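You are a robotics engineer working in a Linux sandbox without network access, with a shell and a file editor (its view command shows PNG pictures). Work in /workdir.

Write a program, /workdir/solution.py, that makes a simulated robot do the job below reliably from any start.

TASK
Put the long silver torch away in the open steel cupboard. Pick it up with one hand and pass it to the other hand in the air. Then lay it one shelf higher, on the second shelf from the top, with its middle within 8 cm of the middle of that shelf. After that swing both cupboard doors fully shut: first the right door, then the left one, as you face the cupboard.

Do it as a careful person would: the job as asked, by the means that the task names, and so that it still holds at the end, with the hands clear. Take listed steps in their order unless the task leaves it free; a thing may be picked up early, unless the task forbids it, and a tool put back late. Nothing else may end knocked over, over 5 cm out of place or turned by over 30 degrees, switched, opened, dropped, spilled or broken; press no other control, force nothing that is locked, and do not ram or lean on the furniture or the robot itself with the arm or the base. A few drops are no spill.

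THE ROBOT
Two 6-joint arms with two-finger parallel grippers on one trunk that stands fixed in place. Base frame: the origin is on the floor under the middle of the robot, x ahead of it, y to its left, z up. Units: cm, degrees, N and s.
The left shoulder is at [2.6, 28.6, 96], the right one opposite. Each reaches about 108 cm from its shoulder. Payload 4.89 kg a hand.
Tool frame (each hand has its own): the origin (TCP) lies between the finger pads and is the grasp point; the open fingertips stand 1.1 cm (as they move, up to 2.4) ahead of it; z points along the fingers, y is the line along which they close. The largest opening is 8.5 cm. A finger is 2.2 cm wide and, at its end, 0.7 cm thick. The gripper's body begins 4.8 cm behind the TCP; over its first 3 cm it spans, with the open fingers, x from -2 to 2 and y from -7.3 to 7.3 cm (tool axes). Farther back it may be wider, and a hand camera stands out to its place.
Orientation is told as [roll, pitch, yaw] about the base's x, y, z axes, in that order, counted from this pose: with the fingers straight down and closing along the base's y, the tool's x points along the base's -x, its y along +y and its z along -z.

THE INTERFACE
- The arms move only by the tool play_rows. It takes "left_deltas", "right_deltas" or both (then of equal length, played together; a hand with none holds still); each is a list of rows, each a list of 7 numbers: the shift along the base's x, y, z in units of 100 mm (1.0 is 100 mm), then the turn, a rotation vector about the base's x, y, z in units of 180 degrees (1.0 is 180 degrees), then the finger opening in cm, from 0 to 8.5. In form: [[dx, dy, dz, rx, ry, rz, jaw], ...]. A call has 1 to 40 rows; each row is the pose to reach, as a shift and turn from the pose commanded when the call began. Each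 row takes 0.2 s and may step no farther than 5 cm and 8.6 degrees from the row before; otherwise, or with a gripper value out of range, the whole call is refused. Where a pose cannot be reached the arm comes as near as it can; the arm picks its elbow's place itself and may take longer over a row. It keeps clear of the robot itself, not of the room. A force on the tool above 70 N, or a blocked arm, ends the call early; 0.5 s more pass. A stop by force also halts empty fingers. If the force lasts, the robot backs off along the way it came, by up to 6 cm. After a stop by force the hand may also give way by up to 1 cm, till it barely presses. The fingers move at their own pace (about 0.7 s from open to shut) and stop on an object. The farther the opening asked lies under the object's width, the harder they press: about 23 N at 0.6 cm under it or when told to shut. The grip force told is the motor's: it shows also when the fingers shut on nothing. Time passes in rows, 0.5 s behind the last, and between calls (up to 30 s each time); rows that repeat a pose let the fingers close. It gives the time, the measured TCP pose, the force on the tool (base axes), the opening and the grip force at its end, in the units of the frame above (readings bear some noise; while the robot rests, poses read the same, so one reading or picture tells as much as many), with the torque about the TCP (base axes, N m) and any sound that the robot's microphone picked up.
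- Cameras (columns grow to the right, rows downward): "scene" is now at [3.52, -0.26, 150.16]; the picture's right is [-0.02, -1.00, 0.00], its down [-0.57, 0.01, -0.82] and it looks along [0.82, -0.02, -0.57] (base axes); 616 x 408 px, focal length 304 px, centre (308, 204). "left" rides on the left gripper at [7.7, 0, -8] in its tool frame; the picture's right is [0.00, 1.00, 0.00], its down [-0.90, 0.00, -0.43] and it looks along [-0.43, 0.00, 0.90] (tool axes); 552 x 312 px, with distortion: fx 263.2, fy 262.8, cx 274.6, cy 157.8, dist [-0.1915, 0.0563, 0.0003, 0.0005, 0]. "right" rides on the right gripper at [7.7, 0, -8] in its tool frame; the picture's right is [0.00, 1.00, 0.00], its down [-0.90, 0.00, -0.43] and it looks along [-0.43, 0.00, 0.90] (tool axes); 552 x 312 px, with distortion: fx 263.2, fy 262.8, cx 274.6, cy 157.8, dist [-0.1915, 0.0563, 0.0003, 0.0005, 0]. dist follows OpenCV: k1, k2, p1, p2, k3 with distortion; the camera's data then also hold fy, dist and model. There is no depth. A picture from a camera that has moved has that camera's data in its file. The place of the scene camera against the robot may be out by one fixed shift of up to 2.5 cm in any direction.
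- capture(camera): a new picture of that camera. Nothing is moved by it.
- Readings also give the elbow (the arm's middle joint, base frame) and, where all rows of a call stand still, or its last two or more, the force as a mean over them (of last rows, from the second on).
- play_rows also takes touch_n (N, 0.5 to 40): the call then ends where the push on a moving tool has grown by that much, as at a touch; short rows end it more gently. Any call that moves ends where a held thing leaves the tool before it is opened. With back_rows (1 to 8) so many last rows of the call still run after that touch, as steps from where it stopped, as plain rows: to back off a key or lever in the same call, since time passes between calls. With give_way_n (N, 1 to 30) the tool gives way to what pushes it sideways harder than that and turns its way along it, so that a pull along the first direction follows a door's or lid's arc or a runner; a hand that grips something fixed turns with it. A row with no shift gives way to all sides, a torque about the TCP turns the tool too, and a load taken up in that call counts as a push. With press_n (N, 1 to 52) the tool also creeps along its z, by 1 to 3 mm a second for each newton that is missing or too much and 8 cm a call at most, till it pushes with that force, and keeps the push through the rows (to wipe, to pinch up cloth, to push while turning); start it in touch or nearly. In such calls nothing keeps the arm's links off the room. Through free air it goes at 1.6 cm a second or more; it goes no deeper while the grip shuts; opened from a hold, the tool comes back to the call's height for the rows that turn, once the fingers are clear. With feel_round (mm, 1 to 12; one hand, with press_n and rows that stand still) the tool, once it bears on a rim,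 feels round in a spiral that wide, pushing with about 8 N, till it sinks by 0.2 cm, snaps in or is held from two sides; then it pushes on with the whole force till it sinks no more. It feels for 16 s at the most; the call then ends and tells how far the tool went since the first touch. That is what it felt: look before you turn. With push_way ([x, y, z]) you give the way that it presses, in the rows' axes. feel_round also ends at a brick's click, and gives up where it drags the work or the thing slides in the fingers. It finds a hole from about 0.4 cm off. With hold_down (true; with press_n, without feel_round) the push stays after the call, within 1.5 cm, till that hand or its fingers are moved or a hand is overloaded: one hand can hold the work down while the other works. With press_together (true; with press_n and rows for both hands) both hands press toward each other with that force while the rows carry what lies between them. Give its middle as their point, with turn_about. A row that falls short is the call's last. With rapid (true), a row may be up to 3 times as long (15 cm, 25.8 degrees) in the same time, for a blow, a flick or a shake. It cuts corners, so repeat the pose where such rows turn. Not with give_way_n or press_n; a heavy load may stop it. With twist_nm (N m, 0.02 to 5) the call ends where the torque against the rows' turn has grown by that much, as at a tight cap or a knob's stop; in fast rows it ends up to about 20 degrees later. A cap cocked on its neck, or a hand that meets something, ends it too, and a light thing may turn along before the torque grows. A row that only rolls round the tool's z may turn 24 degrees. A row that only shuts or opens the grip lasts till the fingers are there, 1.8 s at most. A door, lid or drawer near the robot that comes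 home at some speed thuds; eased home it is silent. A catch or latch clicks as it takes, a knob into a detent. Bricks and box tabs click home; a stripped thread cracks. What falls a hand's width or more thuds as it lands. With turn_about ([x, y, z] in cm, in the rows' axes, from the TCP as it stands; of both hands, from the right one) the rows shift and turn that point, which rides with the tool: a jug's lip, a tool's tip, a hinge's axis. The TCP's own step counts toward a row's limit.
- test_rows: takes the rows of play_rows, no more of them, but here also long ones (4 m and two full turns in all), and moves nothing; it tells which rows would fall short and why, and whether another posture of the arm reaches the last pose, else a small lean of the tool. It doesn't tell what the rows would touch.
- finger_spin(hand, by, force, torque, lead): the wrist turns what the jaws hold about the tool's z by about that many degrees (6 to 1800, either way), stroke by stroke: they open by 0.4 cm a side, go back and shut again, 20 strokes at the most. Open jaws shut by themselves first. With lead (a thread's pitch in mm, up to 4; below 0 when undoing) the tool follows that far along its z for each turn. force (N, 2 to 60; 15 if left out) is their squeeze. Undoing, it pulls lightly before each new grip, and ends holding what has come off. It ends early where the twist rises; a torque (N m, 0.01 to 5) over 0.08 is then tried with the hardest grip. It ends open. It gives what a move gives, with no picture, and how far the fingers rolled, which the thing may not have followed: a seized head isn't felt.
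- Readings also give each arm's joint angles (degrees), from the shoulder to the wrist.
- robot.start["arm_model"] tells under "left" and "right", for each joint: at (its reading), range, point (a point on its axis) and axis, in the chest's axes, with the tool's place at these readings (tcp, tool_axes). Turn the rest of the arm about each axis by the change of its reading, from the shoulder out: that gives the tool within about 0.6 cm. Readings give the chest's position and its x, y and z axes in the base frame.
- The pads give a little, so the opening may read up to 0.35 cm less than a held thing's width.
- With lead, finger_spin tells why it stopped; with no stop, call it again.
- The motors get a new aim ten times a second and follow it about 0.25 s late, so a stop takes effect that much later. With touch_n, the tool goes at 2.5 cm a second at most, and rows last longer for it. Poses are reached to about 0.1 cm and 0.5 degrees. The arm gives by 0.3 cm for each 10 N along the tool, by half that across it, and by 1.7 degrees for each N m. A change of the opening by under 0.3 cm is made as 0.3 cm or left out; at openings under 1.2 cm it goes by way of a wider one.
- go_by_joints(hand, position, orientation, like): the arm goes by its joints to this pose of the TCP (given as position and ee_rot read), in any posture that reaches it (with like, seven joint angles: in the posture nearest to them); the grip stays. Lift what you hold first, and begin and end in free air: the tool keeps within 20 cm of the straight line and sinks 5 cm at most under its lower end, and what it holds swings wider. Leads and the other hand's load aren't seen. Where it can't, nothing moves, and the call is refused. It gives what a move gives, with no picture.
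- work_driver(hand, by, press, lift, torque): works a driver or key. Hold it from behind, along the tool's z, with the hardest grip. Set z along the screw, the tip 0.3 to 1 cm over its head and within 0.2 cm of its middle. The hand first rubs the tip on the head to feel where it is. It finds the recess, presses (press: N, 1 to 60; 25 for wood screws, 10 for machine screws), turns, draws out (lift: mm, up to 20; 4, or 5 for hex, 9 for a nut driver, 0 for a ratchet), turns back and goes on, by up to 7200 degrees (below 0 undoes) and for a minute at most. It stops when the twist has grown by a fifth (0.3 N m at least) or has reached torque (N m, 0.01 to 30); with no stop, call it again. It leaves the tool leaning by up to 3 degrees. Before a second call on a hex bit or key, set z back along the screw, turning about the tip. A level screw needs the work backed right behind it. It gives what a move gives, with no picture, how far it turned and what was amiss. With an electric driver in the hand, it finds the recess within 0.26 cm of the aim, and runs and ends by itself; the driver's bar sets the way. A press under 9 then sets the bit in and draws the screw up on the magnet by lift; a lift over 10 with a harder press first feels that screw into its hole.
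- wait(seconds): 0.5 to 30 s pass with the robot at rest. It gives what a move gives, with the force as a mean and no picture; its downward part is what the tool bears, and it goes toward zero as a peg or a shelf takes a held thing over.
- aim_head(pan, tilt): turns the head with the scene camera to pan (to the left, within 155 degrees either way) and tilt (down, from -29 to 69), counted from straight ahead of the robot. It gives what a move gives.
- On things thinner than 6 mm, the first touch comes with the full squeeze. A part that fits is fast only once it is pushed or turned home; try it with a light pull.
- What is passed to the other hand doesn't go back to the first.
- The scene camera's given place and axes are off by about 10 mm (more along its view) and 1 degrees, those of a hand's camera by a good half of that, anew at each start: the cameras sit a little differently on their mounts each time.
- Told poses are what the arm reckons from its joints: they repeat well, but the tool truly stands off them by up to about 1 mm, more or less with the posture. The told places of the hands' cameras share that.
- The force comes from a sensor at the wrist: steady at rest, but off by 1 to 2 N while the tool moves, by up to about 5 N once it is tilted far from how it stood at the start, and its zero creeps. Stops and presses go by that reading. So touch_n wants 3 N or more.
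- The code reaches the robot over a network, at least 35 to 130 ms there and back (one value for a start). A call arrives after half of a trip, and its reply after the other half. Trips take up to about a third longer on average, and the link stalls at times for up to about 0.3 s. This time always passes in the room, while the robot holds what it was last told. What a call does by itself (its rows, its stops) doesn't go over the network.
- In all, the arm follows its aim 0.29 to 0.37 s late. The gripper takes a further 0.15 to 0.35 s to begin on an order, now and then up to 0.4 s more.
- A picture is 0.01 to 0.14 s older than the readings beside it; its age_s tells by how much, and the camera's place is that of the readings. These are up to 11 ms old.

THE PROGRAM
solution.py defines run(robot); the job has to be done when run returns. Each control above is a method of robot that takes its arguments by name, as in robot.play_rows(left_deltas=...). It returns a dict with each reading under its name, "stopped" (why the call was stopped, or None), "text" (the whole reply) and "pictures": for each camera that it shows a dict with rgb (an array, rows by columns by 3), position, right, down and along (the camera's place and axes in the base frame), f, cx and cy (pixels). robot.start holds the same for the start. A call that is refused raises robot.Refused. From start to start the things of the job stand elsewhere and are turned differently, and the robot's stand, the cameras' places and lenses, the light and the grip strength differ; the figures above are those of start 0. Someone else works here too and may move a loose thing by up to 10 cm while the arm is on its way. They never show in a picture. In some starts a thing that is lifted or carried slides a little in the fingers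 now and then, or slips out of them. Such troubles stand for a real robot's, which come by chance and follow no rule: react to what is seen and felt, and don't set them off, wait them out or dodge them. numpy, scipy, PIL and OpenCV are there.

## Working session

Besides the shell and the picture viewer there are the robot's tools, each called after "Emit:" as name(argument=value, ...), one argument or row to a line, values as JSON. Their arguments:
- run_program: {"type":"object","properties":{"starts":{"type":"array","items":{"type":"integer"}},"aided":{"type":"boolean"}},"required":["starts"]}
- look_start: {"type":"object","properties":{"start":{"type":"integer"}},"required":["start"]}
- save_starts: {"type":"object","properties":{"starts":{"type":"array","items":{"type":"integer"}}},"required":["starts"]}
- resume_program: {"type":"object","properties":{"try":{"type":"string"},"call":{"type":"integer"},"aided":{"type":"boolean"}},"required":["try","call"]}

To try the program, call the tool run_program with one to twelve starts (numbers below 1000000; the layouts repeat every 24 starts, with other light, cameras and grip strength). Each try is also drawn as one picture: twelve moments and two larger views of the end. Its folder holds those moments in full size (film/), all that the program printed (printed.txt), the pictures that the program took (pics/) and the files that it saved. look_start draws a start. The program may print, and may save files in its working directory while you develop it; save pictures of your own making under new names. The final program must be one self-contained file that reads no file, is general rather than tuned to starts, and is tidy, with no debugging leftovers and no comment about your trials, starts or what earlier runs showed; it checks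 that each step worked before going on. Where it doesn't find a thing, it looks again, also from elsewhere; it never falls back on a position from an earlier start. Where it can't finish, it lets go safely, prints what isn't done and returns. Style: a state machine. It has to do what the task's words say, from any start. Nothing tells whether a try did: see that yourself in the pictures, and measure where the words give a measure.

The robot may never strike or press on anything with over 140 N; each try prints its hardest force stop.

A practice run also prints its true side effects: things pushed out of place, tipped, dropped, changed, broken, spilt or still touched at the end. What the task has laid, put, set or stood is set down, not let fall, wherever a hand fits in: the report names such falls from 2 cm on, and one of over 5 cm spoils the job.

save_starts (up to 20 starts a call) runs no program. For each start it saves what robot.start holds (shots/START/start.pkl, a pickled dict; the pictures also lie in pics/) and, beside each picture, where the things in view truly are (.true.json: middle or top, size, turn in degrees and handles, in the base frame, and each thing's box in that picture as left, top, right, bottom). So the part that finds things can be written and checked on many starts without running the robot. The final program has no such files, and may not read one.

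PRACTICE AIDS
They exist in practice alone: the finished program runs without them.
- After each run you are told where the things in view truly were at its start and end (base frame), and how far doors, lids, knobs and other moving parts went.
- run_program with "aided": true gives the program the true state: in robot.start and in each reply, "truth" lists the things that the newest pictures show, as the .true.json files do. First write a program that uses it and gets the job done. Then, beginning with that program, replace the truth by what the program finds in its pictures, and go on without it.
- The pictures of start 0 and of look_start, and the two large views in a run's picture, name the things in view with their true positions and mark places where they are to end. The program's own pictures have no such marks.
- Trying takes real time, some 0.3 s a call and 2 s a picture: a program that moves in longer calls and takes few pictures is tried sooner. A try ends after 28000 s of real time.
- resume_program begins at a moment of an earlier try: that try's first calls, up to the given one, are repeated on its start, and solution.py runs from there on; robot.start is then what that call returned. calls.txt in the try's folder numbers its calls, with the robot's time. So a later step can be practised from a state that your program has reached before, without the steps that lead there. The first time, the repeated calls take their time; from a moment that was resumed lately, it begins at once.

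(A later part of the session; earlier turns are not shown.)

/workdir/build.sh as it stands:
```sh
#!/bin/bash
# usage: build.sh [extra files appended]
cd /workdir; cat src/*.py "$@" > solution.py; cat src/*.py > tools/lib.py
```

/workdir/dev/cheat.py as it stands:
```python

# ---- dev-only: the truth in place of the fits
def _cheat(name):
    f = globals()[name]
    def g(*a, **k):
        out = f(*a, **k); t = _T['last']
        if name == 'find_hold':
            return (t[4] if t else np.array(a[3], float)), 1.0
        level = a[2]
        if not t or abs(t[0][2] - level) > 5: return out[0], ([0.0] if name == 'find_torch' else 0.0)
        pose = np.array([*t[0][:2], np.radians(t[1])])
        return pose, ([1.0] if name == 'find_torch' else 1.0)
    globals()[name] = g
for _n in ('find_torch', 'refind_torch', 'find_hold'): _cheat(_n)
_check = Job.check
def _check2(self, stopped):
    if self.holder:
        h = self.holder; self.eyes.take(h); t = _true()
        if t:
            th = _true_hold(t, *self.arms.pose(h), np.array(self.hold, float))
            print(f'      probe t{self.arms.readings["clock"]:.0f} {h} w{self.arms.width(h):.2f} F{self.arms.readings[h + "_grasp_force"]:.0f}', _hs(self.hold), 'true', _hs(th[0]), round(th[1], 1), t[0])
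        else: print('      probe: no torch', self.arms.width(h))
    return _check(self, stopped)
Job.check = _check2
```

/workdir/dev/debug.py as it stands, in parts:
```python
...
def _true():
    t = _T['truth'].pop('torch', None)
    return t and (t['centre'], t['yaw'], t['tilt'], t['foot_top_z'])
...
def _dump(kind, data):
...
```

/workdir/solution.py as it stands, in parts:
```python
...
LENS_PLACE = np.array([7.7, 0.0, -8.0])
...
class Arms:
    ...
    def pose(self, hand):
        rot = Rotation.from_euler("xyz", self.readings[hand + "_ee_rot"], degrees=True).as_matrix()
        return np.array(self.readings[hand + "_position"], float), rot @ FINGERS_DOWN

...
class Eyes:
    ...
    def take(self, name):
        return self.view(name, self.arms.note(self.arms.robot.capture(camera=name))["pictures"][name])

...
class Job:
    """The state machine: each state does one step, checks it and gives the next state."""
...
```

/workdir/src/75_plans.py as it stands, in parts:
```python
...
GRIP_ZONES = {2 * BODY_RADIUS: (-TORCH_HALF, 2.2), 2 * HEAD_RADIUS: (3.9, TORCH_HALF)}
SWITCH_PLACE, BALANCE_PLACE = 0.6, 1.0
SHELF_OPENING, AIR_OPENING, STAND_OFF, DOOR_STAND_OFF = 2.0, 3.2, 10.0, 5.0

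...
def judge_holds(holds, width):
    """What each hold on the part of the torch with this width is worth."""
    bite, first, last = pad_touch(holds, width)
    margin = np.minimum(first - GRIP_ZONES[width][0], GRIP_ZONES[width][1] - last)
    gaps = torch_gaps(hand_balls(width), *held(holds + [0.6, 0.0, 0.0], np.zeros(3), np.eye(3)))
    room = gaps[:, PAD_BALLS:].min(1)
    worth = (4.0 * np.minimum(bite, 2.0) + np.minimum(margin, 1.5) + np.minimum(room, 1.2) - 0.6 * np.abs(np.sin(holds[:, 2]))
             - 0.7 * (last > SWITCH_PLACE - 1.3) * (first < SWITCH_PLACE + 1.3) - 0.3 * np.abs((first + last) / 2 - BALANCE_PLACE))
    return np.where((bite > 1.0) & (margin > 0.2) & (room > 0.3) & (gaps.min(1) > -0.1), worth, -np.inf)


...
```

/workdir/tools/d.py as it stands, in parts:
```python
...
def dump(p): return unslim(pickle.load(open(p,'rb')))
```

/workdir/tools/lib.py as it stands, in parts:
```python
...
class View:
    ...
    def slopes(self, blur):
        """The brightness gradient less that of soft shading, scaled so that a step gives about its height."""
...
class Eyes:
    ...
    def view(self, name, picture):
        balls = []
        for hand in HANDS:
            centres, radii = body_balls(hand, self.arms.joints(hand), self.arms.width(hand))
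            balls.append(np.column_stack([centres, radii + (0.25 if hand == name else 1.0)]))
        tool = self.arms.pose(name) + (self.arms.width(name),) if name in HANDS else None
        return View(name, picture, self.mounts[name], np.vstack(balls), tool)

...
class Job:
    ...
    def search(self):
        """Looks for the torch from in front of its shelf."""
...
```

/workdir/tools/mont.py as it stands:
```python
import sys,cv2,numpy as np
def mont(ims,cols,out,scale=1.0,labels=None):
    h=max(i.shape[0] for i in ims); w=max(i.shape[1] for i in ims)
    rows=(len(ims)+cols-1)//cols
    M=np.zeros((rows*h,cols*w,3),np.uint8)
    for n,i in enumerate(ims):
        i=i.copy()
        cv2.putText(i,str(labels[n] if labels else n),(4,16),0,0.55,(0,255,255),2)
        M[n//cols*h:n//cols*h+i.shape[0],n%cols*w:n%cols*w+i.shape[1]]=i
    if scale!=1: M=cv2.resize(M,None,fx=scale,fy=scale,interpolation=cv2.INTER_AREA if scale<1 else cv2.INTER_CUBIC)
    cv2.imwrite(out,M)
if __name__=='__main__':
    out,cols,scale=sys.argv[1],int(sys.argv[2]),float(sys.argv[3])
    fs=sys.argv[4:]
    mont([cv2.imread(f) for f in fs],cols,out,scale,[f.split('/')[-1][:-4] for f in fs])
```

View /tmp/m.png

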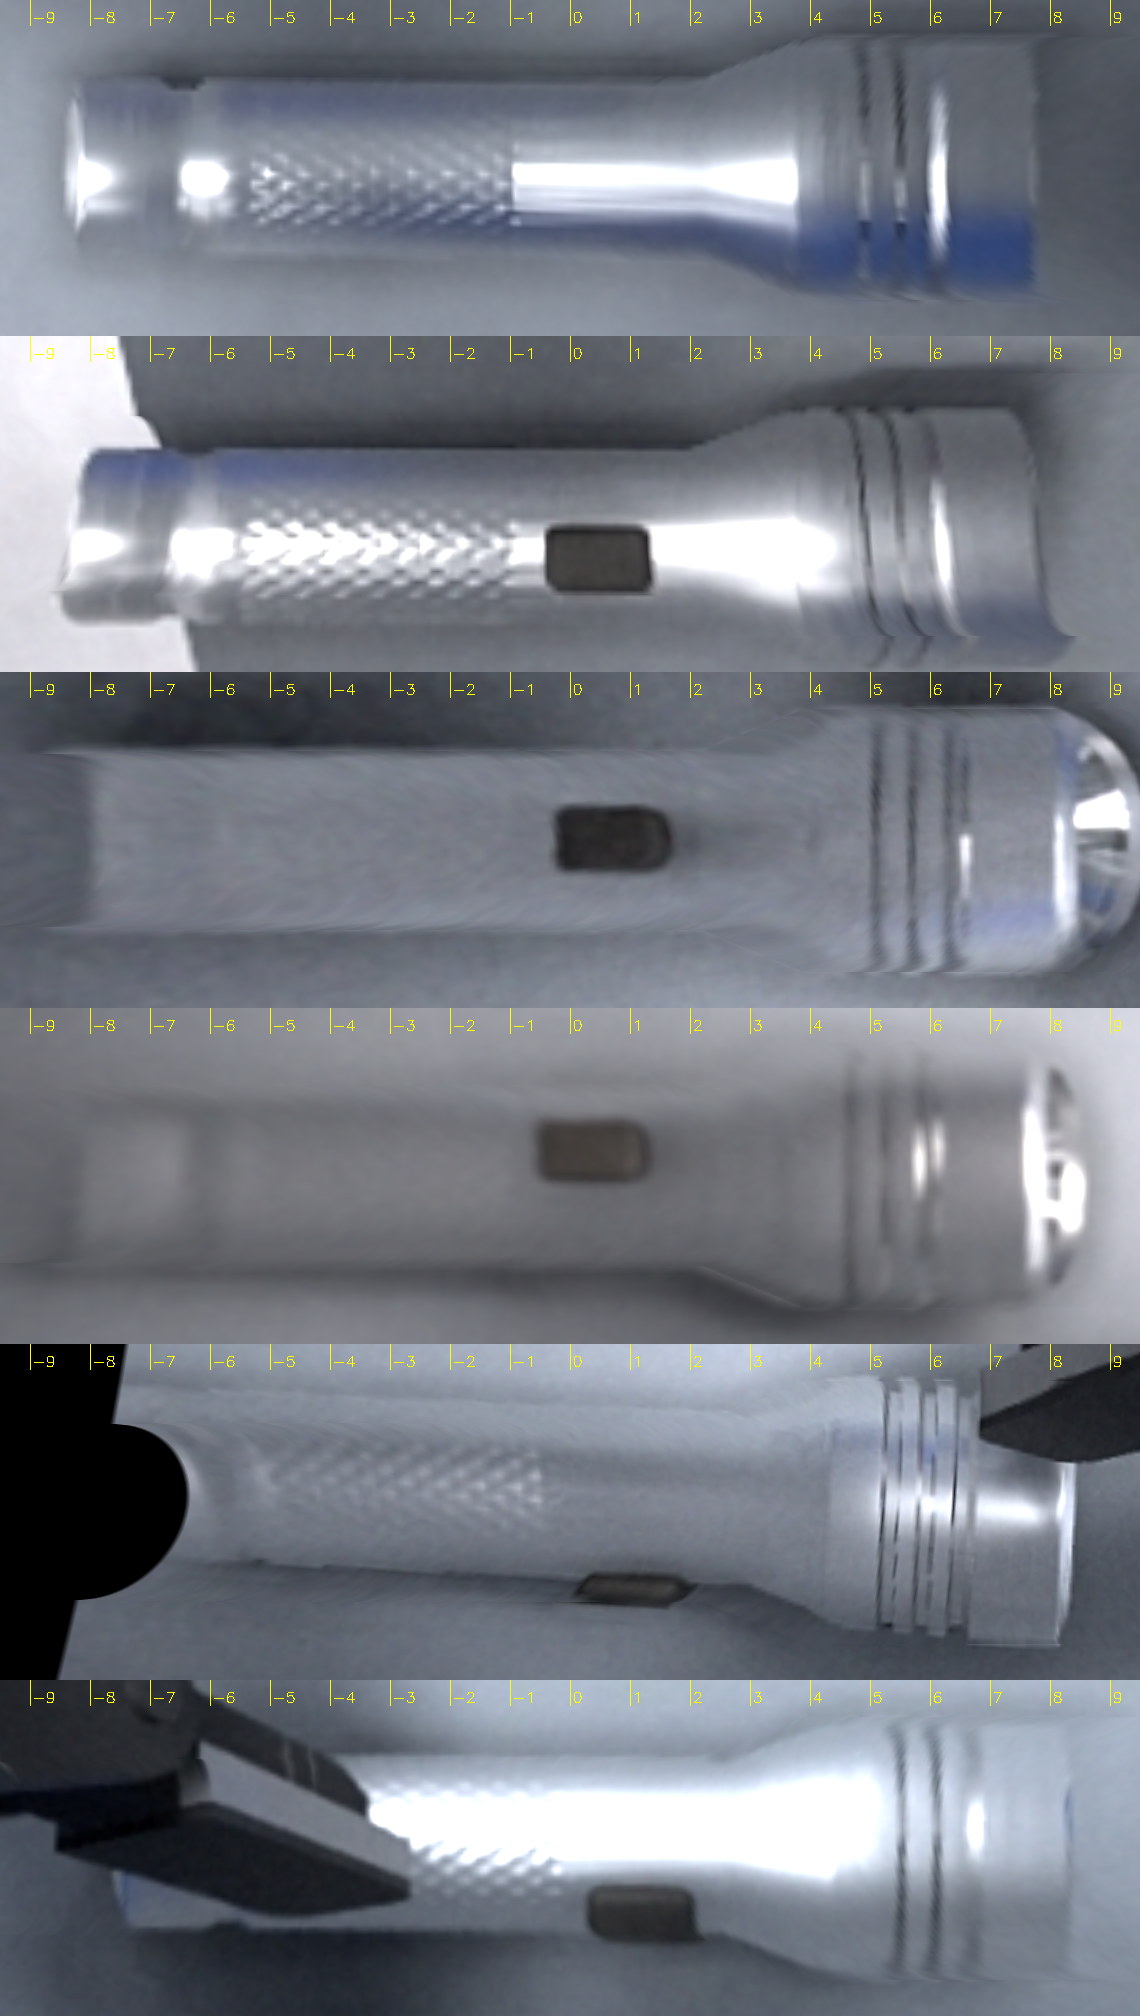

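```bash
cd /workdir && cat > tools/edges.py <<'E'
from d import *
def thin_edges(view, blur=1.1, k=3.0):
    slope = view.slopes(blur)
    size = np.linalg.norm(slope, axis=-1) + 1e-9
    way = slope / size[..., None]
    grid = np.dstack(np.meshgrid(*map(np.arange, view.size))).astype(np.float32)
    crest = size >= np.maximum(*(cv2.remap(size, grid + s * way, None, cv2.INTER_LINEAR) for s in (-1, 1)))
    grain = ndimage.uniform_filter(cv2.resize(ndimage.median_filter(size[::4, ::4], 15), tuple(map(int, view.size))), 9)
    grain = np.minimum(grain, 2 * np.median(size))
    return crest * size ** 4 / (size ** 4 + (k * grain + 0.01) ** 4), way, np.median(size)
if __name__=='__main__':
    ims=[]
    for p in sys.argv[1:]:
        a,out,true=dump(p)
        v=a[0][0] if isinstance(a[0],list) else a[0]
        e,w,g=thin_edges(v); print(g)
        ims.append(np.dstack([(255-255*e).astype(np.uint8)]*3))
    mont(ims,3,'/tmp/m.png')
E
python tools/edges.py $(ls runs/011*/*refind_torch.pkl | head -12) $(ls runs/011*/01*.pkl)
```

```text
0.00903178
0.016297996
0.015537921
0.0058416435
0.008588032
0.012199103
0.025487754
0.01406481
0.010227405
0.014986505
0.015418124
0.011685097
0.017747508
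0.0074536353
0.015670443
0.020106535
0.016749252
0.0072381673
```

View /tmp/m.png

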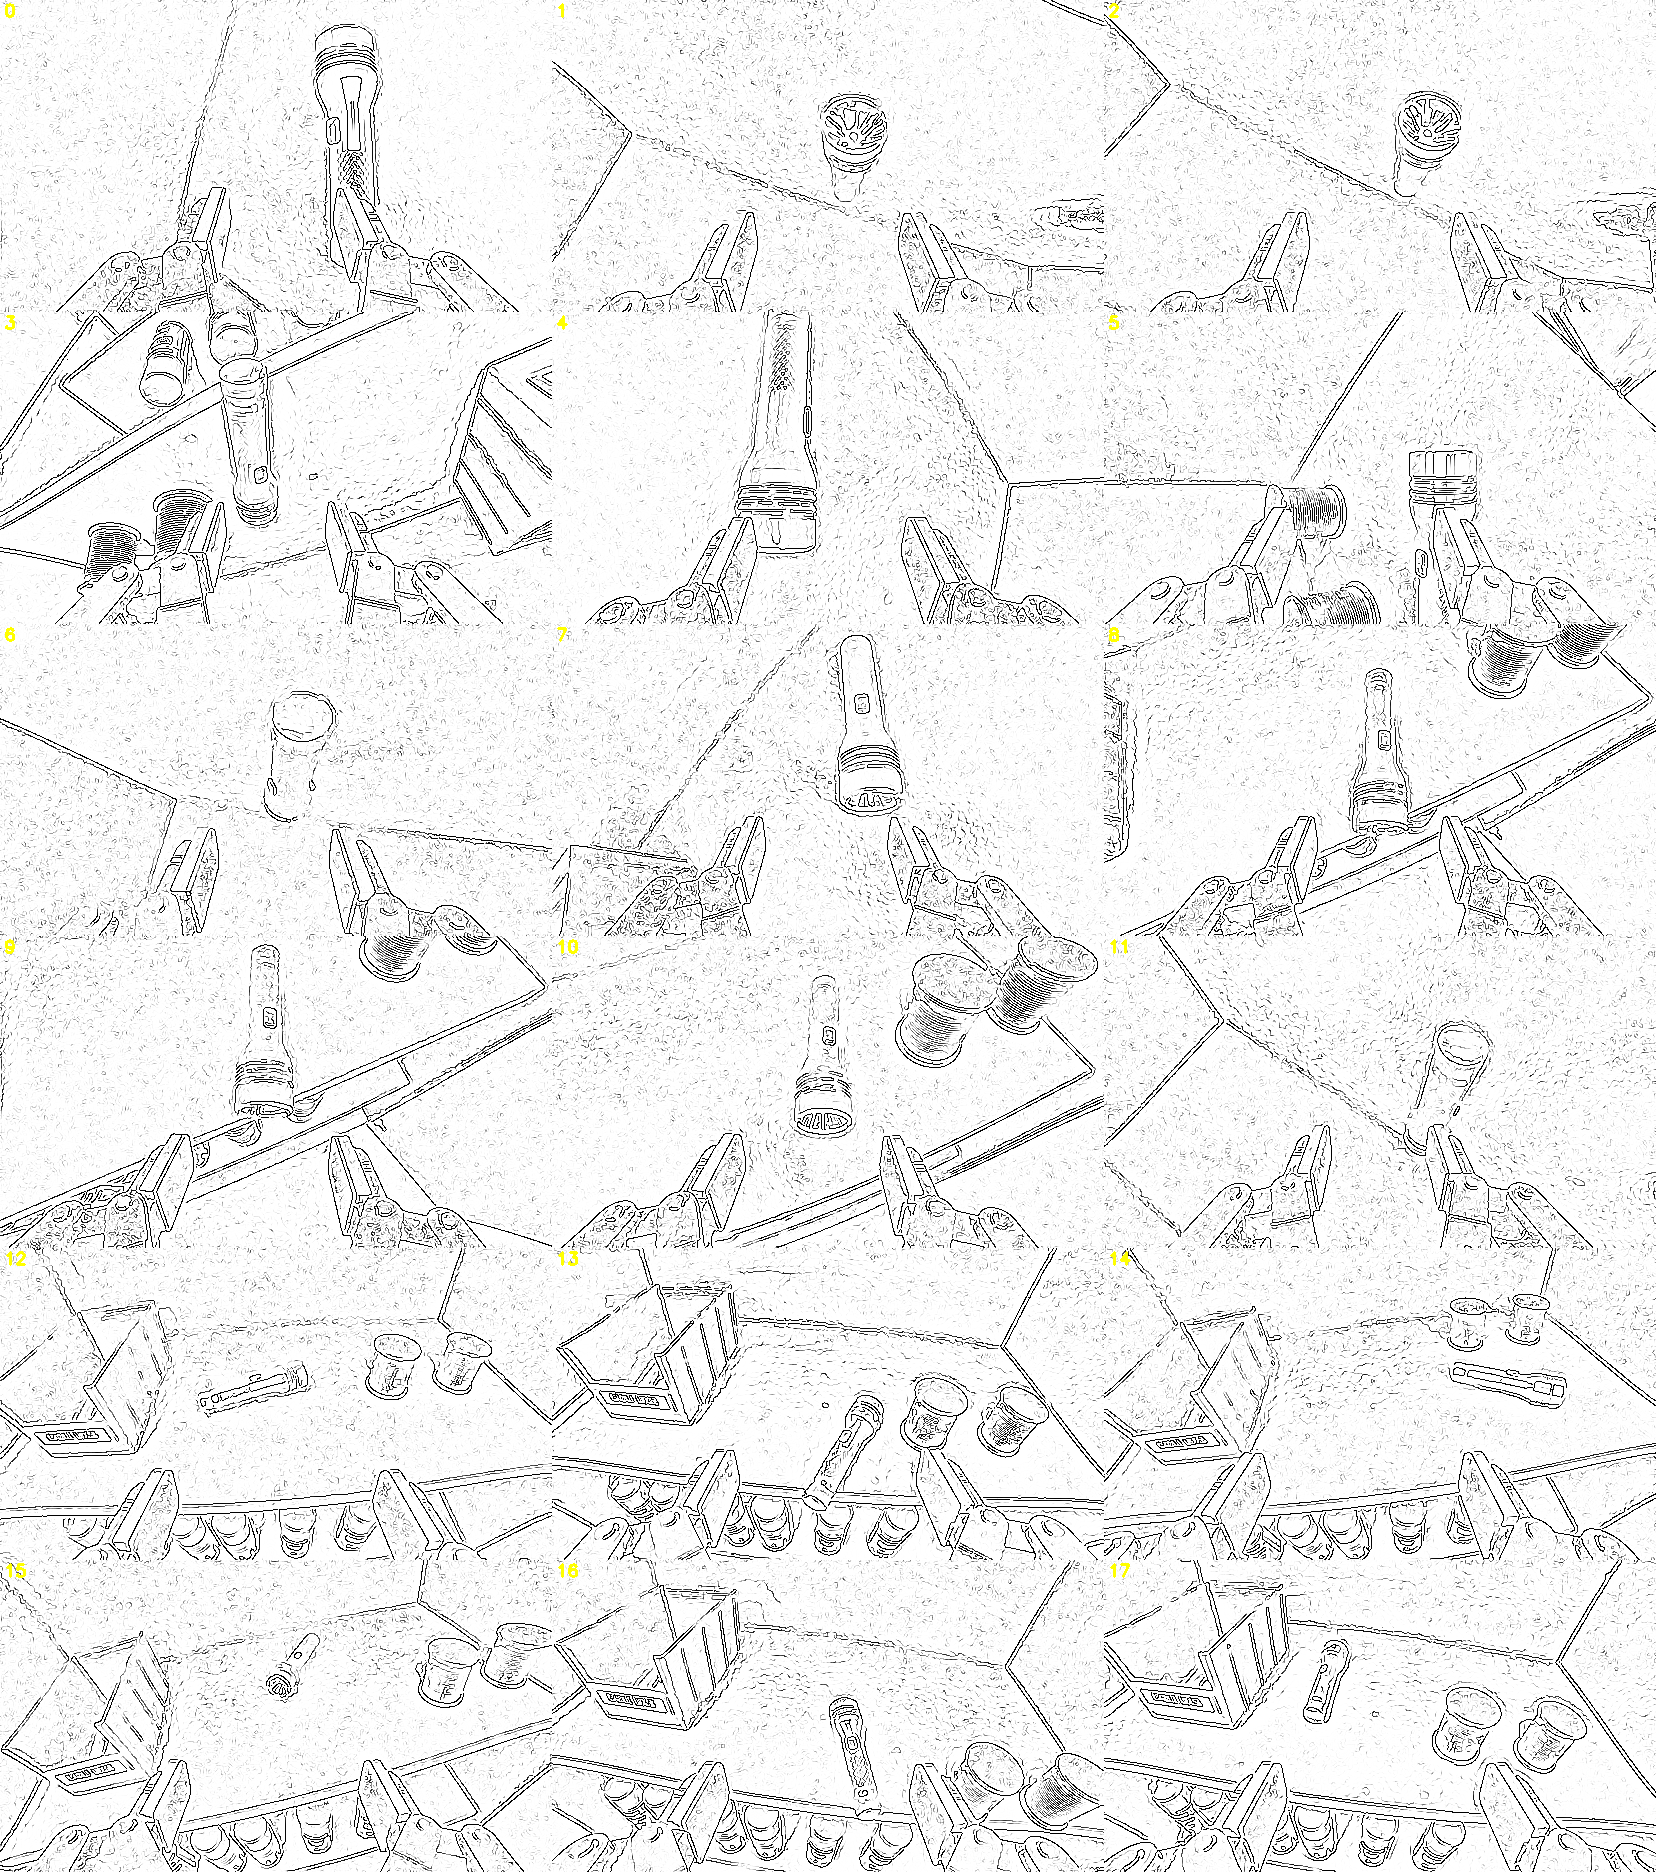

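```bash
cd /workdir && python - <<'E'
p='src/75_plans.py'; s=open(p).read()
s=s.replace("""- 0.3 * np.abs((first + last) / 2 - BALANCE_PLACE))""","""- 0.3 * np.abs((first + last) / 2 - BALANCE_PLACE)
             + 3.0 * np.minimum(np.abs(np.sin(holds[:, 2] - END_ON)), 0.85))""")
s=s.replace("SWITCH_PLACE, BALANCE_PLACE = 0.6, 1.0\n","SWITCH_PLACE, BALANCE_PLACE = 0.8, 1.0\nEND_ON = np.arctan2(LENS_PLACE[2], LENS_PLACE[0])  # held at this angle, the torch points at the hand's camera\n")
open(p,'w').write(s)
p='dev/cheat.py'; s=open(p).read()
s=s.replace("h = self.holder; self.eyes.take(h); t = _true()","h = self.holder; v = self.eyes.take(h); t = _true()")
s=s.replace("            print(f'      probe t","            if th[1] < 5: _dump('probe_hold', (([v], *self.arms.pose(h), self.hold), None, t + (th[0], th[2])))\n            print(f'      probe t")
s+='''
def _stop(self): return None
_stop.__name__ = 'shut_door'
Job.shut_door = _stop
'''
open(p,'w').write(s)
E
./build.sh dev/debug.py dev/cheat.py; echo "
import sys,builtins
_p=builtins.print
def print(*a,**k): _p(*a,**k,file=open('log.txt','a'))
" >> solution.py
```

```text
(no output)
```

Emit:
run_program(
  starts=[31,32,33,34,35,36,37,38,39,40,41,42],
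  aided=true,
)

```text
start 31: the program ran to its end; ended at 122 s after 49 calls; force stops 0; side effects: none; picture: runs/012_start31/film.png
truly, at the start (base frame, cm): torch middle [78.8, 11.9, 78.1], turned 180.0 degrees; second supply cupboard shelf top [93.5, 0.0, 110.6], turned -90.0 degrees; right supply cupboard door middle [48.8, -45.2, 92.0], turned to 100.0 degrees (shut 0.0, open 105.0); left supply cupboard door middle [48.8, 45.2, 92.0], turned to 100.0 degrees (shut 0.0, open 105.0)
truly, at the end (base frame, cm): torch middle [91.7, -0.6, 112.5], turned 19.0 degrees; second supply cupboard shelf top [93.5, 0.0, 110.6], turned -90.0 degrees; right supply cupboard door middle [48.8, -45.2, 92.0], turned to 100.0 degrees (shut 0.0, open 105.0); left supply cupboard door middle [48.8, 45.2, 92.0], turned to 100.0 degrees (shut 0.0, open 105.0); masking tape middle [80.4, 22.1, 111.8], turned -78.0 degrees; ear defenders middle [93.5, 0.0, 149.4], turned 0.0 degrees; masking tape middle [80.4, 35.3, 116.8], turned -95.0 degrees; masking tape middle [80.4, 35.3, 114.3], turned -95.0 degrees; lacing cord spool middle [93.5, -30.0, 149.2], turned 0.0 degrees
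truly, parts that move: right supply cupboard door turns from 0 (shut) to 105 (open) degrees: 100 at the start, 100 to 100 on the way, 100 at the end; left supply cupboard door turns from 0 (shut) to 105 (open) degrees: 100 at the start, 100 to 100 on the way, 100 at the end

start 32: the program ran to its end; ended at 45 s after 11 calls; force stops 0; side effects: none; picture: runs/012_start32/film.png
truly, at the start (base frame, cm): torch middle [103.9, 5.2, 78.1], turned -162.0 degrees; second supply cupboard shelf top [103.5, -5.0, 110.6], turned -90.0 degrees; right supply cupboard door middle [58.8, -50.2, 92.0], turned to 100.0 degrees (shut 0.0, open 105.0); left supply cupboard door middle [58.8, 40.2, 92.0], turned to 100.0 degrees (shut 0.0, open 105.0)
truly, at the end (base frame, cm): torch middle [103.9, 5.2, 78.1], turned -162.0 degrees; right supply cupboard door middle [58.8, -50.2, 92.0], turned to 100.0 degrees (shut 0.0, open 105.0); left supply cupboard door middle [58.8, 40.2, 92.0], turned to 100.0 degrees (shut 0.0, open 105.0); masking tape middle [90.4, 17.1, 111.8], turned -78.0 degrees; masking tape middle [90.4, 17.1, 114.3], turned -78.0 degrees; masking tape middle [90.4, 17.1, 116.8], turned -78.0 degrees; masking tape middle [90.4, 30.3, 111.8], turned -96.0 degrees; masking tape middle [90.4, 30.3, 114.3], turned -95.0 degrees; masking tape middle [90.4, 30.3, 116.8], turned -95.0 degrees; lacing cord spool middle [93.0, -12.5, 79.7], turned 0.0 degrees; lacing cord spool middle [93.0, -25.0, 79.7], turned 0.0 degrees
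truly, parts that move: right supply cupboard door turns from 0 (shut) to 105 (open) degrees: 100 at the start, 100 to 100 on the way, 100 at the end; left supply cupboard door turns from 0 (shut) to 105 (open) degrees: 100 at the start, 100 to 100 on the way, 100 at the end

start 33: the program ran to its end; ended at 120 s after 50 calls; force stops 0; side effects: none; picture: runs/012_start33/film.png
truly, at the start (base frame, cm): torch middle [103.5, -4.8, 78.1], turned -118.0 degrees; second supply cupboard shelf top [98.5, 0.0, 110.6], turned -90.0 degrees; right supply cupboard door middle [53.8, -45.2, 92.0], turned to 100.0 degrees (shut 0.0, open 105.0); left supply cupboard door middle [53.8, 45.2, 92.0], turned to 100.0 degrees (shut 0.0, open 105.0); masking tape middle [85.4, 22.1, 116.8], turned -78.0 degrees; masking tape middle [85.4, 22.1, 114.3], turned -78.0 degrees
truly, at the end (base frame, cm): torch middle [96.6, 1.0, 112.3], turned 1.0 degrees; second supply cupboard shelf top [98.5, 0.0, 110.6], turned -90.0 degrees; right supply cupboard door middle [53.8, -45.2, 92.0], turned to 100.0 degrees (shut 0.0, open 105.0); left supply cupboard door middle [53.8, 45.2, 92.0], turned to 100.0 degrees (shut 0.0, open 105.0); masking tape middle [85.4, 22.1, 116.8], turned -78.0 degrees; masking tape middle [85.4, 22.1, 114.3], turned -78.0 degrees; masking tape middle [85.4, 22.1, 111.8], turned -78.0 degrees; ear defenders middle [98.5, 0.0, 149.4], turned 0.0 degrees; masking tape middle [85.4, 35.3, 114.3], turned -95.0 degrees; masking tape middle [85.4, 35.3, 111.8], turned -96.0 degrees; lacing cord spool middle [88.0, -9.3, 79.7], turned 0.0 degrees; lacing cord spool middle [98.5, 30.0, 149.2], turned 0.0 degrees; lacing cord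 spool middle [98.5, -30.0, 149.2], turned 0.0 degrees
truly, parts that move: right supply cupboard door turns from 0 (shut) to 105 (open) degrees: 100 at the start, 100 to 100 on the way, 100 at the end; left supply cupboard door turns from 0 (shut) to 105 (open) degrees: 100 at the start, 100 to 100 on the way, 100 at the end

start 34: the program ran to its end; ended at 174 s after 73 calls; force stops 0; side effects: none; picture: runs/012_start34/film.png
truly, at the start (base frame, cm): torch middle [99.0, 1.0, 78.1], turned -12.0 degrees; second supply cupboard shelf top [98.5, 0.0, 110.6], turned -90.0 degrees; right supply cupboard door middle [53.8, -45.2, 92.0], turned to 100.0 degrees (shut 0.0, open 105.0); left supply cupboard door middle [53.8, 45.2, 92.0], turned to 100.0 degrees (shut 0.0, open 105.0)
truly, at the end (base frame, cm): torch middle [95.6, 1.1, 112.8], turned 179.0 degrees; second supply cupboard shelf top [98.5, 0.0, 110.6], turned -90.0 degrees; right supply cupboard door middle [53.8, -45.2, 92.0], turned to 100.0 degrees (shut 0.0, open 105.0); left supply cupboard door middle [53.8, 45.2, 92.0], turned to 100.0 degrees (shut 0.0, open 105.0); masking tape middle [85.4, 22.1, 116.8], turned -78.0 degrees; masking tape middle [85.4, 22.1, 114.3], turned -78.0 degrees; masking tape middle [85.4, 22.1, 111.8], turned -78.0 degrees; ear defenders middle [98.5, 0.0, 149.4], turned 0.0 degrees; masking tape middle [85.4, 35.3, 116.8], turned -95.0 degrees; masking tape middle [85.4, 35.3, 114.3], turned -95.0 degrees; masking tape middle [85.4, 35.3, 111.8], turned -96.0 degrees; lacing cord spool middle [98.5, 30.0, 149.2], turned 0.0 degrees; lacing cord spool middle [88.0, -9.3, 79.7], turned 0.0 degrees; lacing cord spool middle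 [98.5, -30.0, 149.2], turned 0.0 degrees
truly, parts that move: right supply cupboard door turns from 0 (shut) to 105 (open) degrees: 100 at the start, 100 to 100 on the way, 100 at the end; left supply cupboard door turns from 0 (shut) to 105 (open) degrees: 100 at the start, 100 to 100 on the way, 100 at the end

start 35: the program ran to its end; ended at 163 s after 62 calls; force stops 0; side effects: none; picture: runs/012_start35/film.png
truly, at the start (base frame, cm): torch middle [85.5, -0.8, 78.1], turned 167.0 degrees; second supply cupboard shelf top [98.5, 0.0, 110.6], turned -90.0 degrees; right supply cupboard door middle [53.8, -45.2, 92.0], turned to 100.0 degrees (shut 0.0, open 105.0); left supply cupboard door middle [53.8, 45.2, 92.0], turned to 100.0 degrees (shut 0.0, open 105.0); masking tape middle [85.4, 22.1, 116.8], turned -78.0 degrees; masking tape middle [85.4, 22.1, 114.3], turned -78.0 degrees; masking tape middle [85.4, 22.1, 111.8], turned -78.0 degrees
truly, at the end (base frame, cm): torch middle [95.3, -0.1, 112.5], turned -4.0 degrees; second supply cupboard shelf top [98.5, 0.0, 110.6], turned -90.0 degrees; right supply cupboard door middle [53.8, -45.2, 92.0], turned to 100.0 degrees (shut 0.0, open 105.0); left supply cupboard door middle [53.8, 45.2, 92.0], turned to 100.0 degrees (shut 0.0, open 105.0); masking tape middle [85.4, 22.1, 116.8], turned -78.0 degrees; masking tape middle [85.4, 22.1, 114.3], turned -78.0 degrees; masking tape middle [85.4, 22.1, 111.8], turned -78.0 degrees; ear defenders middle [98.5, 0.0, 149.4], turned 0.0 degrees; lacing cord spool middle [88.0, -14.0, 79.7], turned 0.0 degrees; lacing cord spool middle [98.5, -30.0, 149.2], turned 0.0 degrees; lacing cord spool middle [98.5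, 30.0, 149.2], turned 0.0 degrees
truly, parts that move: right supply cupboard door turns from 0 (shut) to 105 (open) degrees: 100 at the start, 100 to 100 on the way, 100 at the end; left supply cupboard door turns from 0 (shut) to 105 (open) degrees: 100 at the start, 100 to 100 on the way, 100 at the end

start 36: the program ran to its end; ended at 157 s after 62 calls; force stops 0; side effects: none; picture: runs/012_start36/film.png
truly, at the start (base frame, cm): torch middle [81.4, 18.7, 78.1], turned 113.0 degrees; second supply cupboard shelf top [98.5, -5.0, 110.6], turned -90.0 degrees; right supply cupboard door middle [53.8, -50.2, 92.0], turned to 100.0 degrees (shut 0.0, open 105.0); left supply cupboard door middle [53.8, 40.2, 92.0], turned to 100.0 degrees (shut 0.0, open 105.0)
truly, at the end (base frame, cm): torch middle [97.0, -5.2, 112.7], turned -7.0 degrees; second supply cupboard shelf top [98.5, -5.0, 110.6], turned -90.0 degrees; right supply cupboard door middle [53.8, -50.2, 92.0], turned to 100.0 degrees (shut 0.0, open 105.0); left supply cupboard door middle [53.8, 40.2, 92.0], turned to 100.0 degrees (shut 0.0, open 105.0); masking tape middle [85.4, 17.1, 116.8], turned -78.0 degrees; masking tape middle [85.4, 17.1, 114.3], turned -78.0 degrees; masking tape middle [85.4, 17.1, 111.8], turned -78.0 degrees; ear defenders middle [98.5, -5.0, 149.4], turned 0.0 degrees; masking tape middle [85.4, 30.3, 111.8], turned -96.0 degrees; lacing cord spool middle [88.0, -19.6, 79.7], turned 0.0 degrees; lacing cord spool middle [98.5, 25.0, 149.2], turned 0.0 degrees; lacing cord spool middle [98.5, -35.0, 149.2], turned 0.0 degrees
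truly, parts that move: right supply cupboard door turns from 0 (shut) to 105 (open) degrees: 100 at the start, 100 to 100 on the way, 100 at the end; left supply cupboard door turns from 0 (shut) to 105 (open) degrees: 100 at the start, 100 to 100 on the way, 100 at the end

start 37: the program ran to its end; ended at 126 s after 51 calls; force stops 0; side effects: none; picture: runs/012_start37/film.png
truly, at the start (base frame, cm): torch middle [97.2, -4.0, 78.1], turned 102.0 degrees; second supply cupboard shelf top [98.5, 0.0, 110.6], turned -90.0 degrees; right supply cupboard door middle [53.8, -45.2, 92.0], turned to 100.0 degrees (shut 0.0, open 105.0); left supply cupboard door middle [53.8, 45.2, 92.0], turned to 100.0 degrees (shut 0.0, open 105.0)
truly, at the end (base frame, cm): torch middle [95.5, -0.3, 112.7], turned -6.0 degrees; second supply cupboard shelf top [98.5, 0.0, 110.6], turned -90.0 degrees; right supply cupboard door middle [53.8, -45.2, 92.0], turned to 100.0 degrees (shut 0.0, open 105.0); left supply cupboard door middle [53.8, 45.2, 92.0], turned to 100.0 degrees (shut 0.0, open 105.0); masking tape middle [85.4, 22.1, 116.8], turned -78.0 degrees; masking tape middle [85.4, 22.1, 114.3], turned -78.0 degrees; masking tape middle [85.4, 22.1, 111.8], turned -78.0 degrees; ear defenders middle [98.5, 0.0, 149.4], turned 0.0 degrees; masking tape middle [85.4, 35.3, 116.8], turned -95.0 degrees; masking tape middle [85.4, 35.3, 114.3], turned -95.0 degrees; masking tape middle [85.4, 35.3, 111.8], turned -96.0 degrees; lacing cord spool middle [98.5, 30.0, 149.2], turned 0.0 degrees; lacing cord spool middle [98.5, -30.0, 149.2], turned 0.0 degrees
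truly, parts that move: right supply cupboard door turns from 0 (shut) to 105 (open) degrees: 100 at the start, 100 to 100 on the way, 100 at the end; left supply cupboard door turns from 0 (shut) to 105 (open) degrees: 100 at the start, 100 to 100 on the way, 100 at the end

start 38: the program ran to its end; ended at 184 s after 63 calls; force stops 0; side effects: none; picture: runs/012_start38/film.png
truly, at the start (base frame, cm): torch middle [87.5, 10.5, 78.1], turned -90.0 degrees; second supply cupboard shelf top [103.5, 5.0, 110.6], turned -90.0 degrees; right supply cupboard door middle [58.8, -40.2, 92.0], turned to 100.0 degrees (shut 0.0, open 105.0); left supply cupboard door middle [58.8, 50.2, 92.0], turned to 100.0 degrees (shut 0.0, open 105.0)
truly, at the end (base frame, cm): torch middle [99.9, 3.0, 112.2], turned 33.0 degrees; second supply cupboard shelf top [103.5, 5.0, 110.6], turned -90.0 degrees; right supply cupboard door middle [58.8, -40.2, 92.0], turned to 100.0 degrees (shut 0.0, open 105.0); left supply cupboard door middle [58.8, 50.2, 92.0], turned to 100.0 degrees (shut 0.0, open 105.0); masking tape middle [90.4, 27.1, 116.8], turned -78.0 degrees; masking tape middle [90.4, 27.1, 114.3], turned -78.0 degrees; masking tape middle [90.4, 27.1, 111.8], turned -78.0 degrees; ear defenders middle [103.5, 5.0, 149.4], turned 0.0 degrees; lacing cord spool middle [103.5, -25.0, 149.2], turned 0.0 degrees; masking tape middle [90.4, 40.3, 116.8], turned -95.0 degrees; masking tape middle [90.4, 40.3, 114.3], turned -95.0 degrees; masking tape middle [90.4, 40.3, 111.8], turned -96.0 degrees
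truly, parts that move: right supply cupboard door turns from 0 (shut) to 105 (open) degrees: 100 at the start, 100 to 100 on the way, 100 at the end; left supply cupboard door turns from 0 (shut) to 105 (open) degrees: 100 at the start, 100 to 100 on the way, 100 at the end

start 39: the program ran to its end; ended at 115 s after 48 calls; force stops 0; side effects: none; picture: runs/012_start39/film.png
truly, at the start (base frame, cm): torch middle [99.8, 3.6, 78.1], turned 174.0 degrees; second supply cupboard shelf top [98.5, 0.0, 110.6], turned -90.0 degrees; right supply cupboard door middle [53.8, -45.2, 92.0], turned to 100.0 degrees (shut 0.0, open 105.0); left supply cupboard door middle [53.8, 45.2, 92.0], turned to 100.0 degrees (shut 0.0, open 105.0); masking tape middle [85.4, 22.1, 116.8], turned -78.0 degrees
truly, at the end (base frame, cm): torch middle [97.3, -1.5, 112.7], turned -41.0 degrees; second supply cupboard shelf top [98.5, 0.0, 110.6], turned -90.0 degrees; right supply cupboard door middle [53.8, -45.2, 92.0], turned to 100.0 degrees (shut 0.0, open 105.0); left supply cupboard door middle [53.8, 45.2, 92.0], turned to 100.0 degrees (shut 0.0, open 105.0); masking tape middle [85.4, 22.1, 116.8], turned -78.0 degrees; masking tape middle [85.4, 22.1, 114.3], turned -78.0 degrees; masking tape middle [85.4, 22.1, 111.8], turned -78.0 degrees; ear defenders middle [98.5, 0.0, 149.4], turned 0.0 degrees; masking tape middle [85.4, 35.3, 111.8], turned -96.0 degrees; lacing cord spool middle [98.5, 30.0, 149.2], turned 0.0 degrees; lacing cord spool middle [98.5, -30.0, 149.2], turned 0.0 degrees
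truly, parts that move: right supply cupboard door turns from 0 (shut) to 105 (open) degrees: 100 at the start, 100 to 100 on the way, 100 at the end; left supply cupboard door turns from 0 (shut) to 105 (open) degrees: 100 at the start, 100 to 100 on the way, 100 at the end

start 40: the program ran to its end; ended at 189 s after 67 calls; force stops 0; side effects: none; picture: runs/012_start40/film.png
truly, at the start (base frame, cm): torch middle [95.6, -9.6, 78.1], turned -88.0 degrees; second supply cupboard shelf top [98.5, 0.0, 110.6], turned -90.0 degrees; right supply cupboard door middle [53.8, -45.2, 92.0], turned to 100.0 degrees (shut 0.0, open 105.0); left supply cupboard door middle [53.8, 45.2, 92.0], turned to 100.0 degrees (shut 0.0, open 105.0); masking tape middle [85.4, 22.1, 116.8], turned -78.0 degrees; masking tape middle [85.4, 22.1, 114.3], turned -78.0 degrees; masking tape middle [85.4, 22.1, 111.8], turned -78.0 degrees
truly, at the end (base frame, cm): torch middle [98.0, -0.2, 112.3], turned 0.0 degrees; second supply cupboard shelf top [98.5, 0.0, 110.6], turned -90.0 degrees; right supply cupboard door middle [53.8, -45.2, 92.0], turned to 100.0 degrees (shut 0.0, open 105.0); left supply cupboard door middle [53.8, 45.2, 92.0], turned to 100.0 degrees (shut 0.0, open 105.0); masking tape middle [85.4, 22.1, 116.8], turned -78.0 degrees; masking tape middle [85.4, 22.1, 114.3], turned -78.0 degrees; masking tape middle [85.4, 22.1, 111.8], turned -78.0 degrees; ear defenders middle [98.5, 0.0, 149.4], turned 0.0 degrees; masking tape middle [85.4, 35.3, 114.3], turned -95.0 degrees; masking tape middle [85.4, 35.3, 111.8], turned -96.0 degrees; lacing cord spool middle [98.5, -30.0, 149.2], turned 0.0 degrees; lacing cord spool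 middle [98.5, 30.0, 149.2], turned 0.0 degrees
truly, parts that move: right supply cupboard door turns from 0 (shut) to 105 (open) degrees: 100 at the start, 100 to 100 on the way, 100 at the end; left supply cupboard door turns from 0 (shut) to 105 (open) degrees: 100 at the start, 100 to 100 on the way, 100 at the end

start 41: the program ran to its end; ended at 102 s after 40 calls; force stops 0; side effects: torch is still touched; picture: runs/012_start41/film.png
truly, at the start (base frame, cm): torch middle [83.6, 8.9, 78.1], turned 159.0 degrees; second supply cupboard shelf top [98.5, 0.0, 110.6], turned -90.0 degrees; right supply cupboard door middle [53.8, -45.2, 92.0], turned to 100.0 degrees (shut 0.0, open 105.0); left supply cupboard door middle [53.8, 45.2, 92.0], turned to 100.0 degrees (shut 0.0, open 105.0)
truly, at the end (base frame, cm): torch middle [66.6, 3.6, 91.2], turned 117.0 degrees; second supply cupboard shelf top [98.5, 0.0, 110.6], turned -90.0 degrees; right supply cupboard door middle [53.8, -45.2, 92.0], turned to 100.0 degrees (shut 0.0, open 105.0); left supply cupboard door middle [53.8, 45.2, 92.0], turned to 100.0 degrees (shut 0.0, open 105.0); lacing cord spool middle [80.3, -19.0, 79.7], turned 0.0 degrees; masking tape middle [85.4, 22.1, 111.8], turned -78.0 degrees; masking tape middle [85.4, 22.1, 114.3], turned -78.0 degrees; masking tape middle [85.4, 22.1, 116.8], turned -78.0 degrees; lacing cord spool middle [80.3, -31.5, 79.7], turned 0.0 degrees; lid middle [83.1, -3.1, 56.4], turned -105.0 degrees; lid middle [83.1, 8.9, 56.4], turned -101.0 degrees; cable lug middle [95.2, 26.0, 76.8], turned 7.0 degrees; parts bin middle [97.0, 26.0, 82.1], turned -90.0 degrees; cable lug middle [95.2, 29.5, 76.8],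 turned 2.0 degrees; lid middle [83.1, 17.5, 56.4], turned -78.0 degrees; masking tape middle [85.4, 35.3, 111.8], turned -96.0 degrees
truly, parts that move: right supply cupboard door turns from 0 (shut) to 105 (open) degrees: 100 at the start, 100 to 100 on the way, 100 at the end; left supply cupboard door turns from 0 (shut) to 105 (open) degrees: 100 at the start, 100 to 100 on the way, 100 at the end

start 42: the program ran to its end; ended at 117 s after 50 calls; force stops 0; side effects: none; picture: runs/012_start42/film.png
truly, at the start (base frame, cm): torch middle [85.4, 11.0, 78.0], turned 8.0 degrees; second supply cupboard shelf top [98.5, 0.0, 110.6], turned -90.0 degrees; right supply cupboard door middle [53.8, -45.2, 92.0], turned to 100.0 degrees (shut 0.0, open 105.0); left supply cupboard door middle [53.8, 45.2, 92.0], turned to 100.0 degrees (shut 0.0, open 105.0)
truly, at the end (base frame, cm): torch middle [96.9, 2.5, 112.6], turned 175.0 degrees; second supply cupboard shelf top [98.5, 0.0, 110.6], turned -90.0 degrees; right supply cupboard door middle [53.8, -45.2, 92.0], turned to 100.0 degrees (shut 0.0, open 105.0); left supply cupboard door middle [53.8, 45.2, 92.0], turned to 100.0 degrees (shut 0.0, open 105.0); masking tape middle [85.4, 22.1, 116.8], turned -78.0 degrees; masking tape middle [85.4, 22.1, 114.3], turned -78.0 degrees; masking tape middle [85.4, 22.1, 111.8], turned -78.0 degrees; ear defenders middle [98.5, 0.0, 149.4], turned 0.0 degrees; masking tape middle [85.4, 35.3, 116.8], turned -95.0 degrees; masking tape middle [85.4, 35.3, 114.3], turned -95.0 degrees; masking tape middle [85.4, 35.3, 111.8], turned -96.0 degrees; lacing cord spool middle [98.5, 30.0, 149.2], turned 0.0 degrees
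truly, parts that move: right supply cupboard door turns from 0 (shut) to 105 (open) degrees: 100 at the start, 100 to 100 on the way, 100 at the end; left supply cupboard door turns from 0 (shut) to 105 (open) degrees: 100 at the start, 100 to 100 on the way, 100 at the end
```

```bash
cd /workdir && cat runs/012_start32/log.txt | cut -c1-200 | head -20; echo; tail -22 runs/012_start41/log.txt | cut -c1-170; grep -h "left the tool\|OFF\|REFUSED\|Trying\|Not done" runs/012*/log.txt | cut -c1-120 | sort | uniq -c | sort -rn | head -20
```

```text
[0] survey hand=None holder=None
   cupboard 103.65 -5.14 [ -0.02 100.15  99.5 ] 5
[11] search hand=None holder=None
   find_torch (array([103.88,   5.16]), np.float64(-162.6), array([0.51])) | true ([103.9, 5.2, 78.1], -162.0, 0, [75.8, 80.3])
   cupboard 103.57 -5.05 [ -0.08 100.35  99.07] [[0, 27], [-10, -8], [-10, -20], [-15, 21], [-14, 35]]
[21] choose hand=None holder=None
   reach left 21.6 [6.61 -0.32 231|b1.9 4.5..8.0] offer
[21] approach hand=left holder=None
      OFF left 3.54 cm 7.2 deg dq 0.1 q [  36.3   43.9   52.7  100.8  150.7 -105.1] want [  37.71   47.16   51.71  103.37  152.14 -111.6 ] head pan, tilt: [-3.6, 33.6]
      REFUSED at [ 74.44   1.29 110.98] [  36.3   43.9   52.7  100.8  150.7 -105.1] first [ 74.87  -3.18 105.86] [  39.07   50.15   50.89  105.73  153.75 -117.76]
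Not done: row 1 steps farther than a row can; nothing moved

   cupboard 98.55 0.31 [  0.01 100.1  100.08] 5
[12] search hand=None holder=None
   find_torch (array([83.5 ,  8.92]), np.float64(159.8), array([0.69])) | true ([83.6, 8.9, 78.1], 159.0, 0, [75.8, 80.3])
   cupboard 98.56 0.07 [  0.02 100.27 100.14] [[-1, 26], [-17, -20], [-18, -32], [-13, 22], [-13, 36]]
[22] choose hand=None holder=None
   reach right 22.7 [6.34 -0.41 208|b2.0 4.9..7.4] offer
[22] approach hand=right holder=None
   refind_torch (array([83.98,  8.96]), np.float64(159.2), 0.38) | true ([83.6, 8.9, 78.1], 159.0, 0, [75.8, 80.3])
[52] pick hand=right holder=None
      probe t62 right w4.40 F30 [6.34 -0.41 208|b2.0 4.9..7.4] true [6.47 -0.42 208|b2.0 5.0..7.5] 0.0 [81.8, 9.6, 86.0]
[62] offer hand=right holder=right
      probe t70 right w4.40 F30 [6.34 -0.41 208|b2.0 4.9..7.4] true [6.53 -0.31 208|b2.1 5.1..7.6] 0.2 [66.6, 3.6, 91.3]
      probe t82 right w4.37 F30 [6.34 -0.41 208|b2.0 4.9..7.4] true [6.51 -0.45 208|b2.0 5.0..7.5] 0.0 [66.7, 3.6, 91.3]
   find_hold [6.34 -0.41 208|b2.0 4.9..7.4] -> [6.48 -0.82 208|b1.6 4.8..7.3] m 0.6 | true [6.51 -0.45 208|b2.0 5.0..7.5] 0.0
   passing [-2.72 0.55 35|b2.0 -3.7..-1.0] [63.63  8.66 88.58]
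[84] take_over hand=right holder=right
      probe t98 left w2.97 F30 [-2.72 0.55 35|b2.0 -3.7..-1.0] true [-2.72 0.55 34|b2.0 -3.7..-1.0] 0.1 [66.6, 3.6, 91.2]
   find_hold [-2.72 0.55 35|b2.0 -3.7..-1.0] -> [-2.94 0.06 39|b2.5 -4.3..-1.5] m 0.69 | true [-2.72 0.55 34|b2.0 -3.7..-1.0] 0.1
[99] lay hand=left holder=left
      OFF right 92.71 cm 78.0 deg dq 0.3 q [  53.6   52.9   93.   202.7  151.4 -100.8] want [ 22.69  -2.7   66.2  190.06 148.75 -96.36] head pan, tilt: [1.5, 40.3]
      REFUSED at [54.45 10.53 91.15] [  53.6   52.9   93.   202.7  151.4 -100.8] first [ 40.53 -35.27 173.65] [ 22.93  -3.87  64.1  190.21 148.52 -97.  ]
Not done: row 1 steps farther than a row can; nothing moved
      2 Not done: row 1 steps farther than a row can; nothing moved
      2       stopped: stopped in row 5 (right hand): the held thing left the tool; the commanded pose is now the measured one |
      1       stopped: stopped in row 10 (right hand): the held thing left the tool; the commanded pose is now the measured one 
      1       REFUSED at [54.45 10.53 91.15] [  53.6   52.9   93.   202.7  151.4 -100.8] first [ 40.53 -35.27 173.65] [ 22.93  -
      1       REFUSED at [ 74.44   1.29 110.98] [  36.3   43.9   52.7  100.8  150.7 -105.1] first [ 74.87  -3.18 105.86] [  39.0
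      1       OFF right 92.71 cm 78.0 deg dq 0.3 q [  53.6   52.9   93.   202.7  151.4 -100.8] want [ 22.69  -2.7   66.2  190.06
      1       OFF left 3.54 cm 7.2 deg dq 0.1 q [  36.3   43.9   52.7  100.8  150.7 -105.1] want [  37.71   47.16   51.71  103.3
      1       OFF left 0.03 cm 0.2 deg dq nan q [  24.    64.4    7.5  111.3  103.9 -164.2] want [nan nan nan nan nan nan] head 
```

```bash
cd /workdir && cat > tools/slides.py <<'E'
import re,sys,glob
import numpy as np
for f in sorted(glob.glob(sys.argv[1])):
    last=None; out=[]
    for l in open(f):
        m=re.search(r'probe t(\d+) (\w+) w([\d.]+) .*true \[([-\d.]+) ([-\d.]+) ([-\d]+)\|b([-\d.]+) ([-\d.]+?)\.\.([-\d.]+)\] ([\d.]+) (\[.*\])',l)
        if m:
            h=np.array([float(m[i]) for i in (4,5,6)])
            if float(m[3])<1: out.append(f'LOST t{m[1]} at {m[11]}'); last=None; continue
            if last and last[0]==m[2] and (np.abs(h-last[1])>[0.4,0.4,4]).any(): out.append(f't{m[1]} {last[1]}->{h} b{m[7]} c{m[10]}')
            last=(m[2],h)
        if l.startswith('[') and ' pick ' in l: last=None
    print(f.split('/')[1],out)
E
python tools/slides.py 'runs/012*/log.txt'
```

```text
012_start31 []
012_start32 []
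012_start33 []
012_start34 ['LOST t45 at [97.9, 1.2, 78.1]', 'LOST t78 at [94.5, 4.7, 78.0]']
012_start35 []
012_start36 ['LOST t54 at [81.4, 18.8, 78.1]']
012_start37 []
012_start38 ['t171 [-4.54  1.11 39.  ]->[-4.75  0.52 43.  ] b1.9 c0.2']
012_start39 []
012_start40 ['t126 [ 5.9   1.35 20.  ]->[ 5.77  1.43 25.  ] b1.0 c0.1', 't139 [ 5.77  1.43 25.  ]->[ 5.93  1.33 19.  ] b1.1 c0.0']
012_start41 []
012_start42 ['t104 [  6.35  -0.3  223.  ]->[  6.26  -0.9  218.  ] b1.5 c0.3']
```

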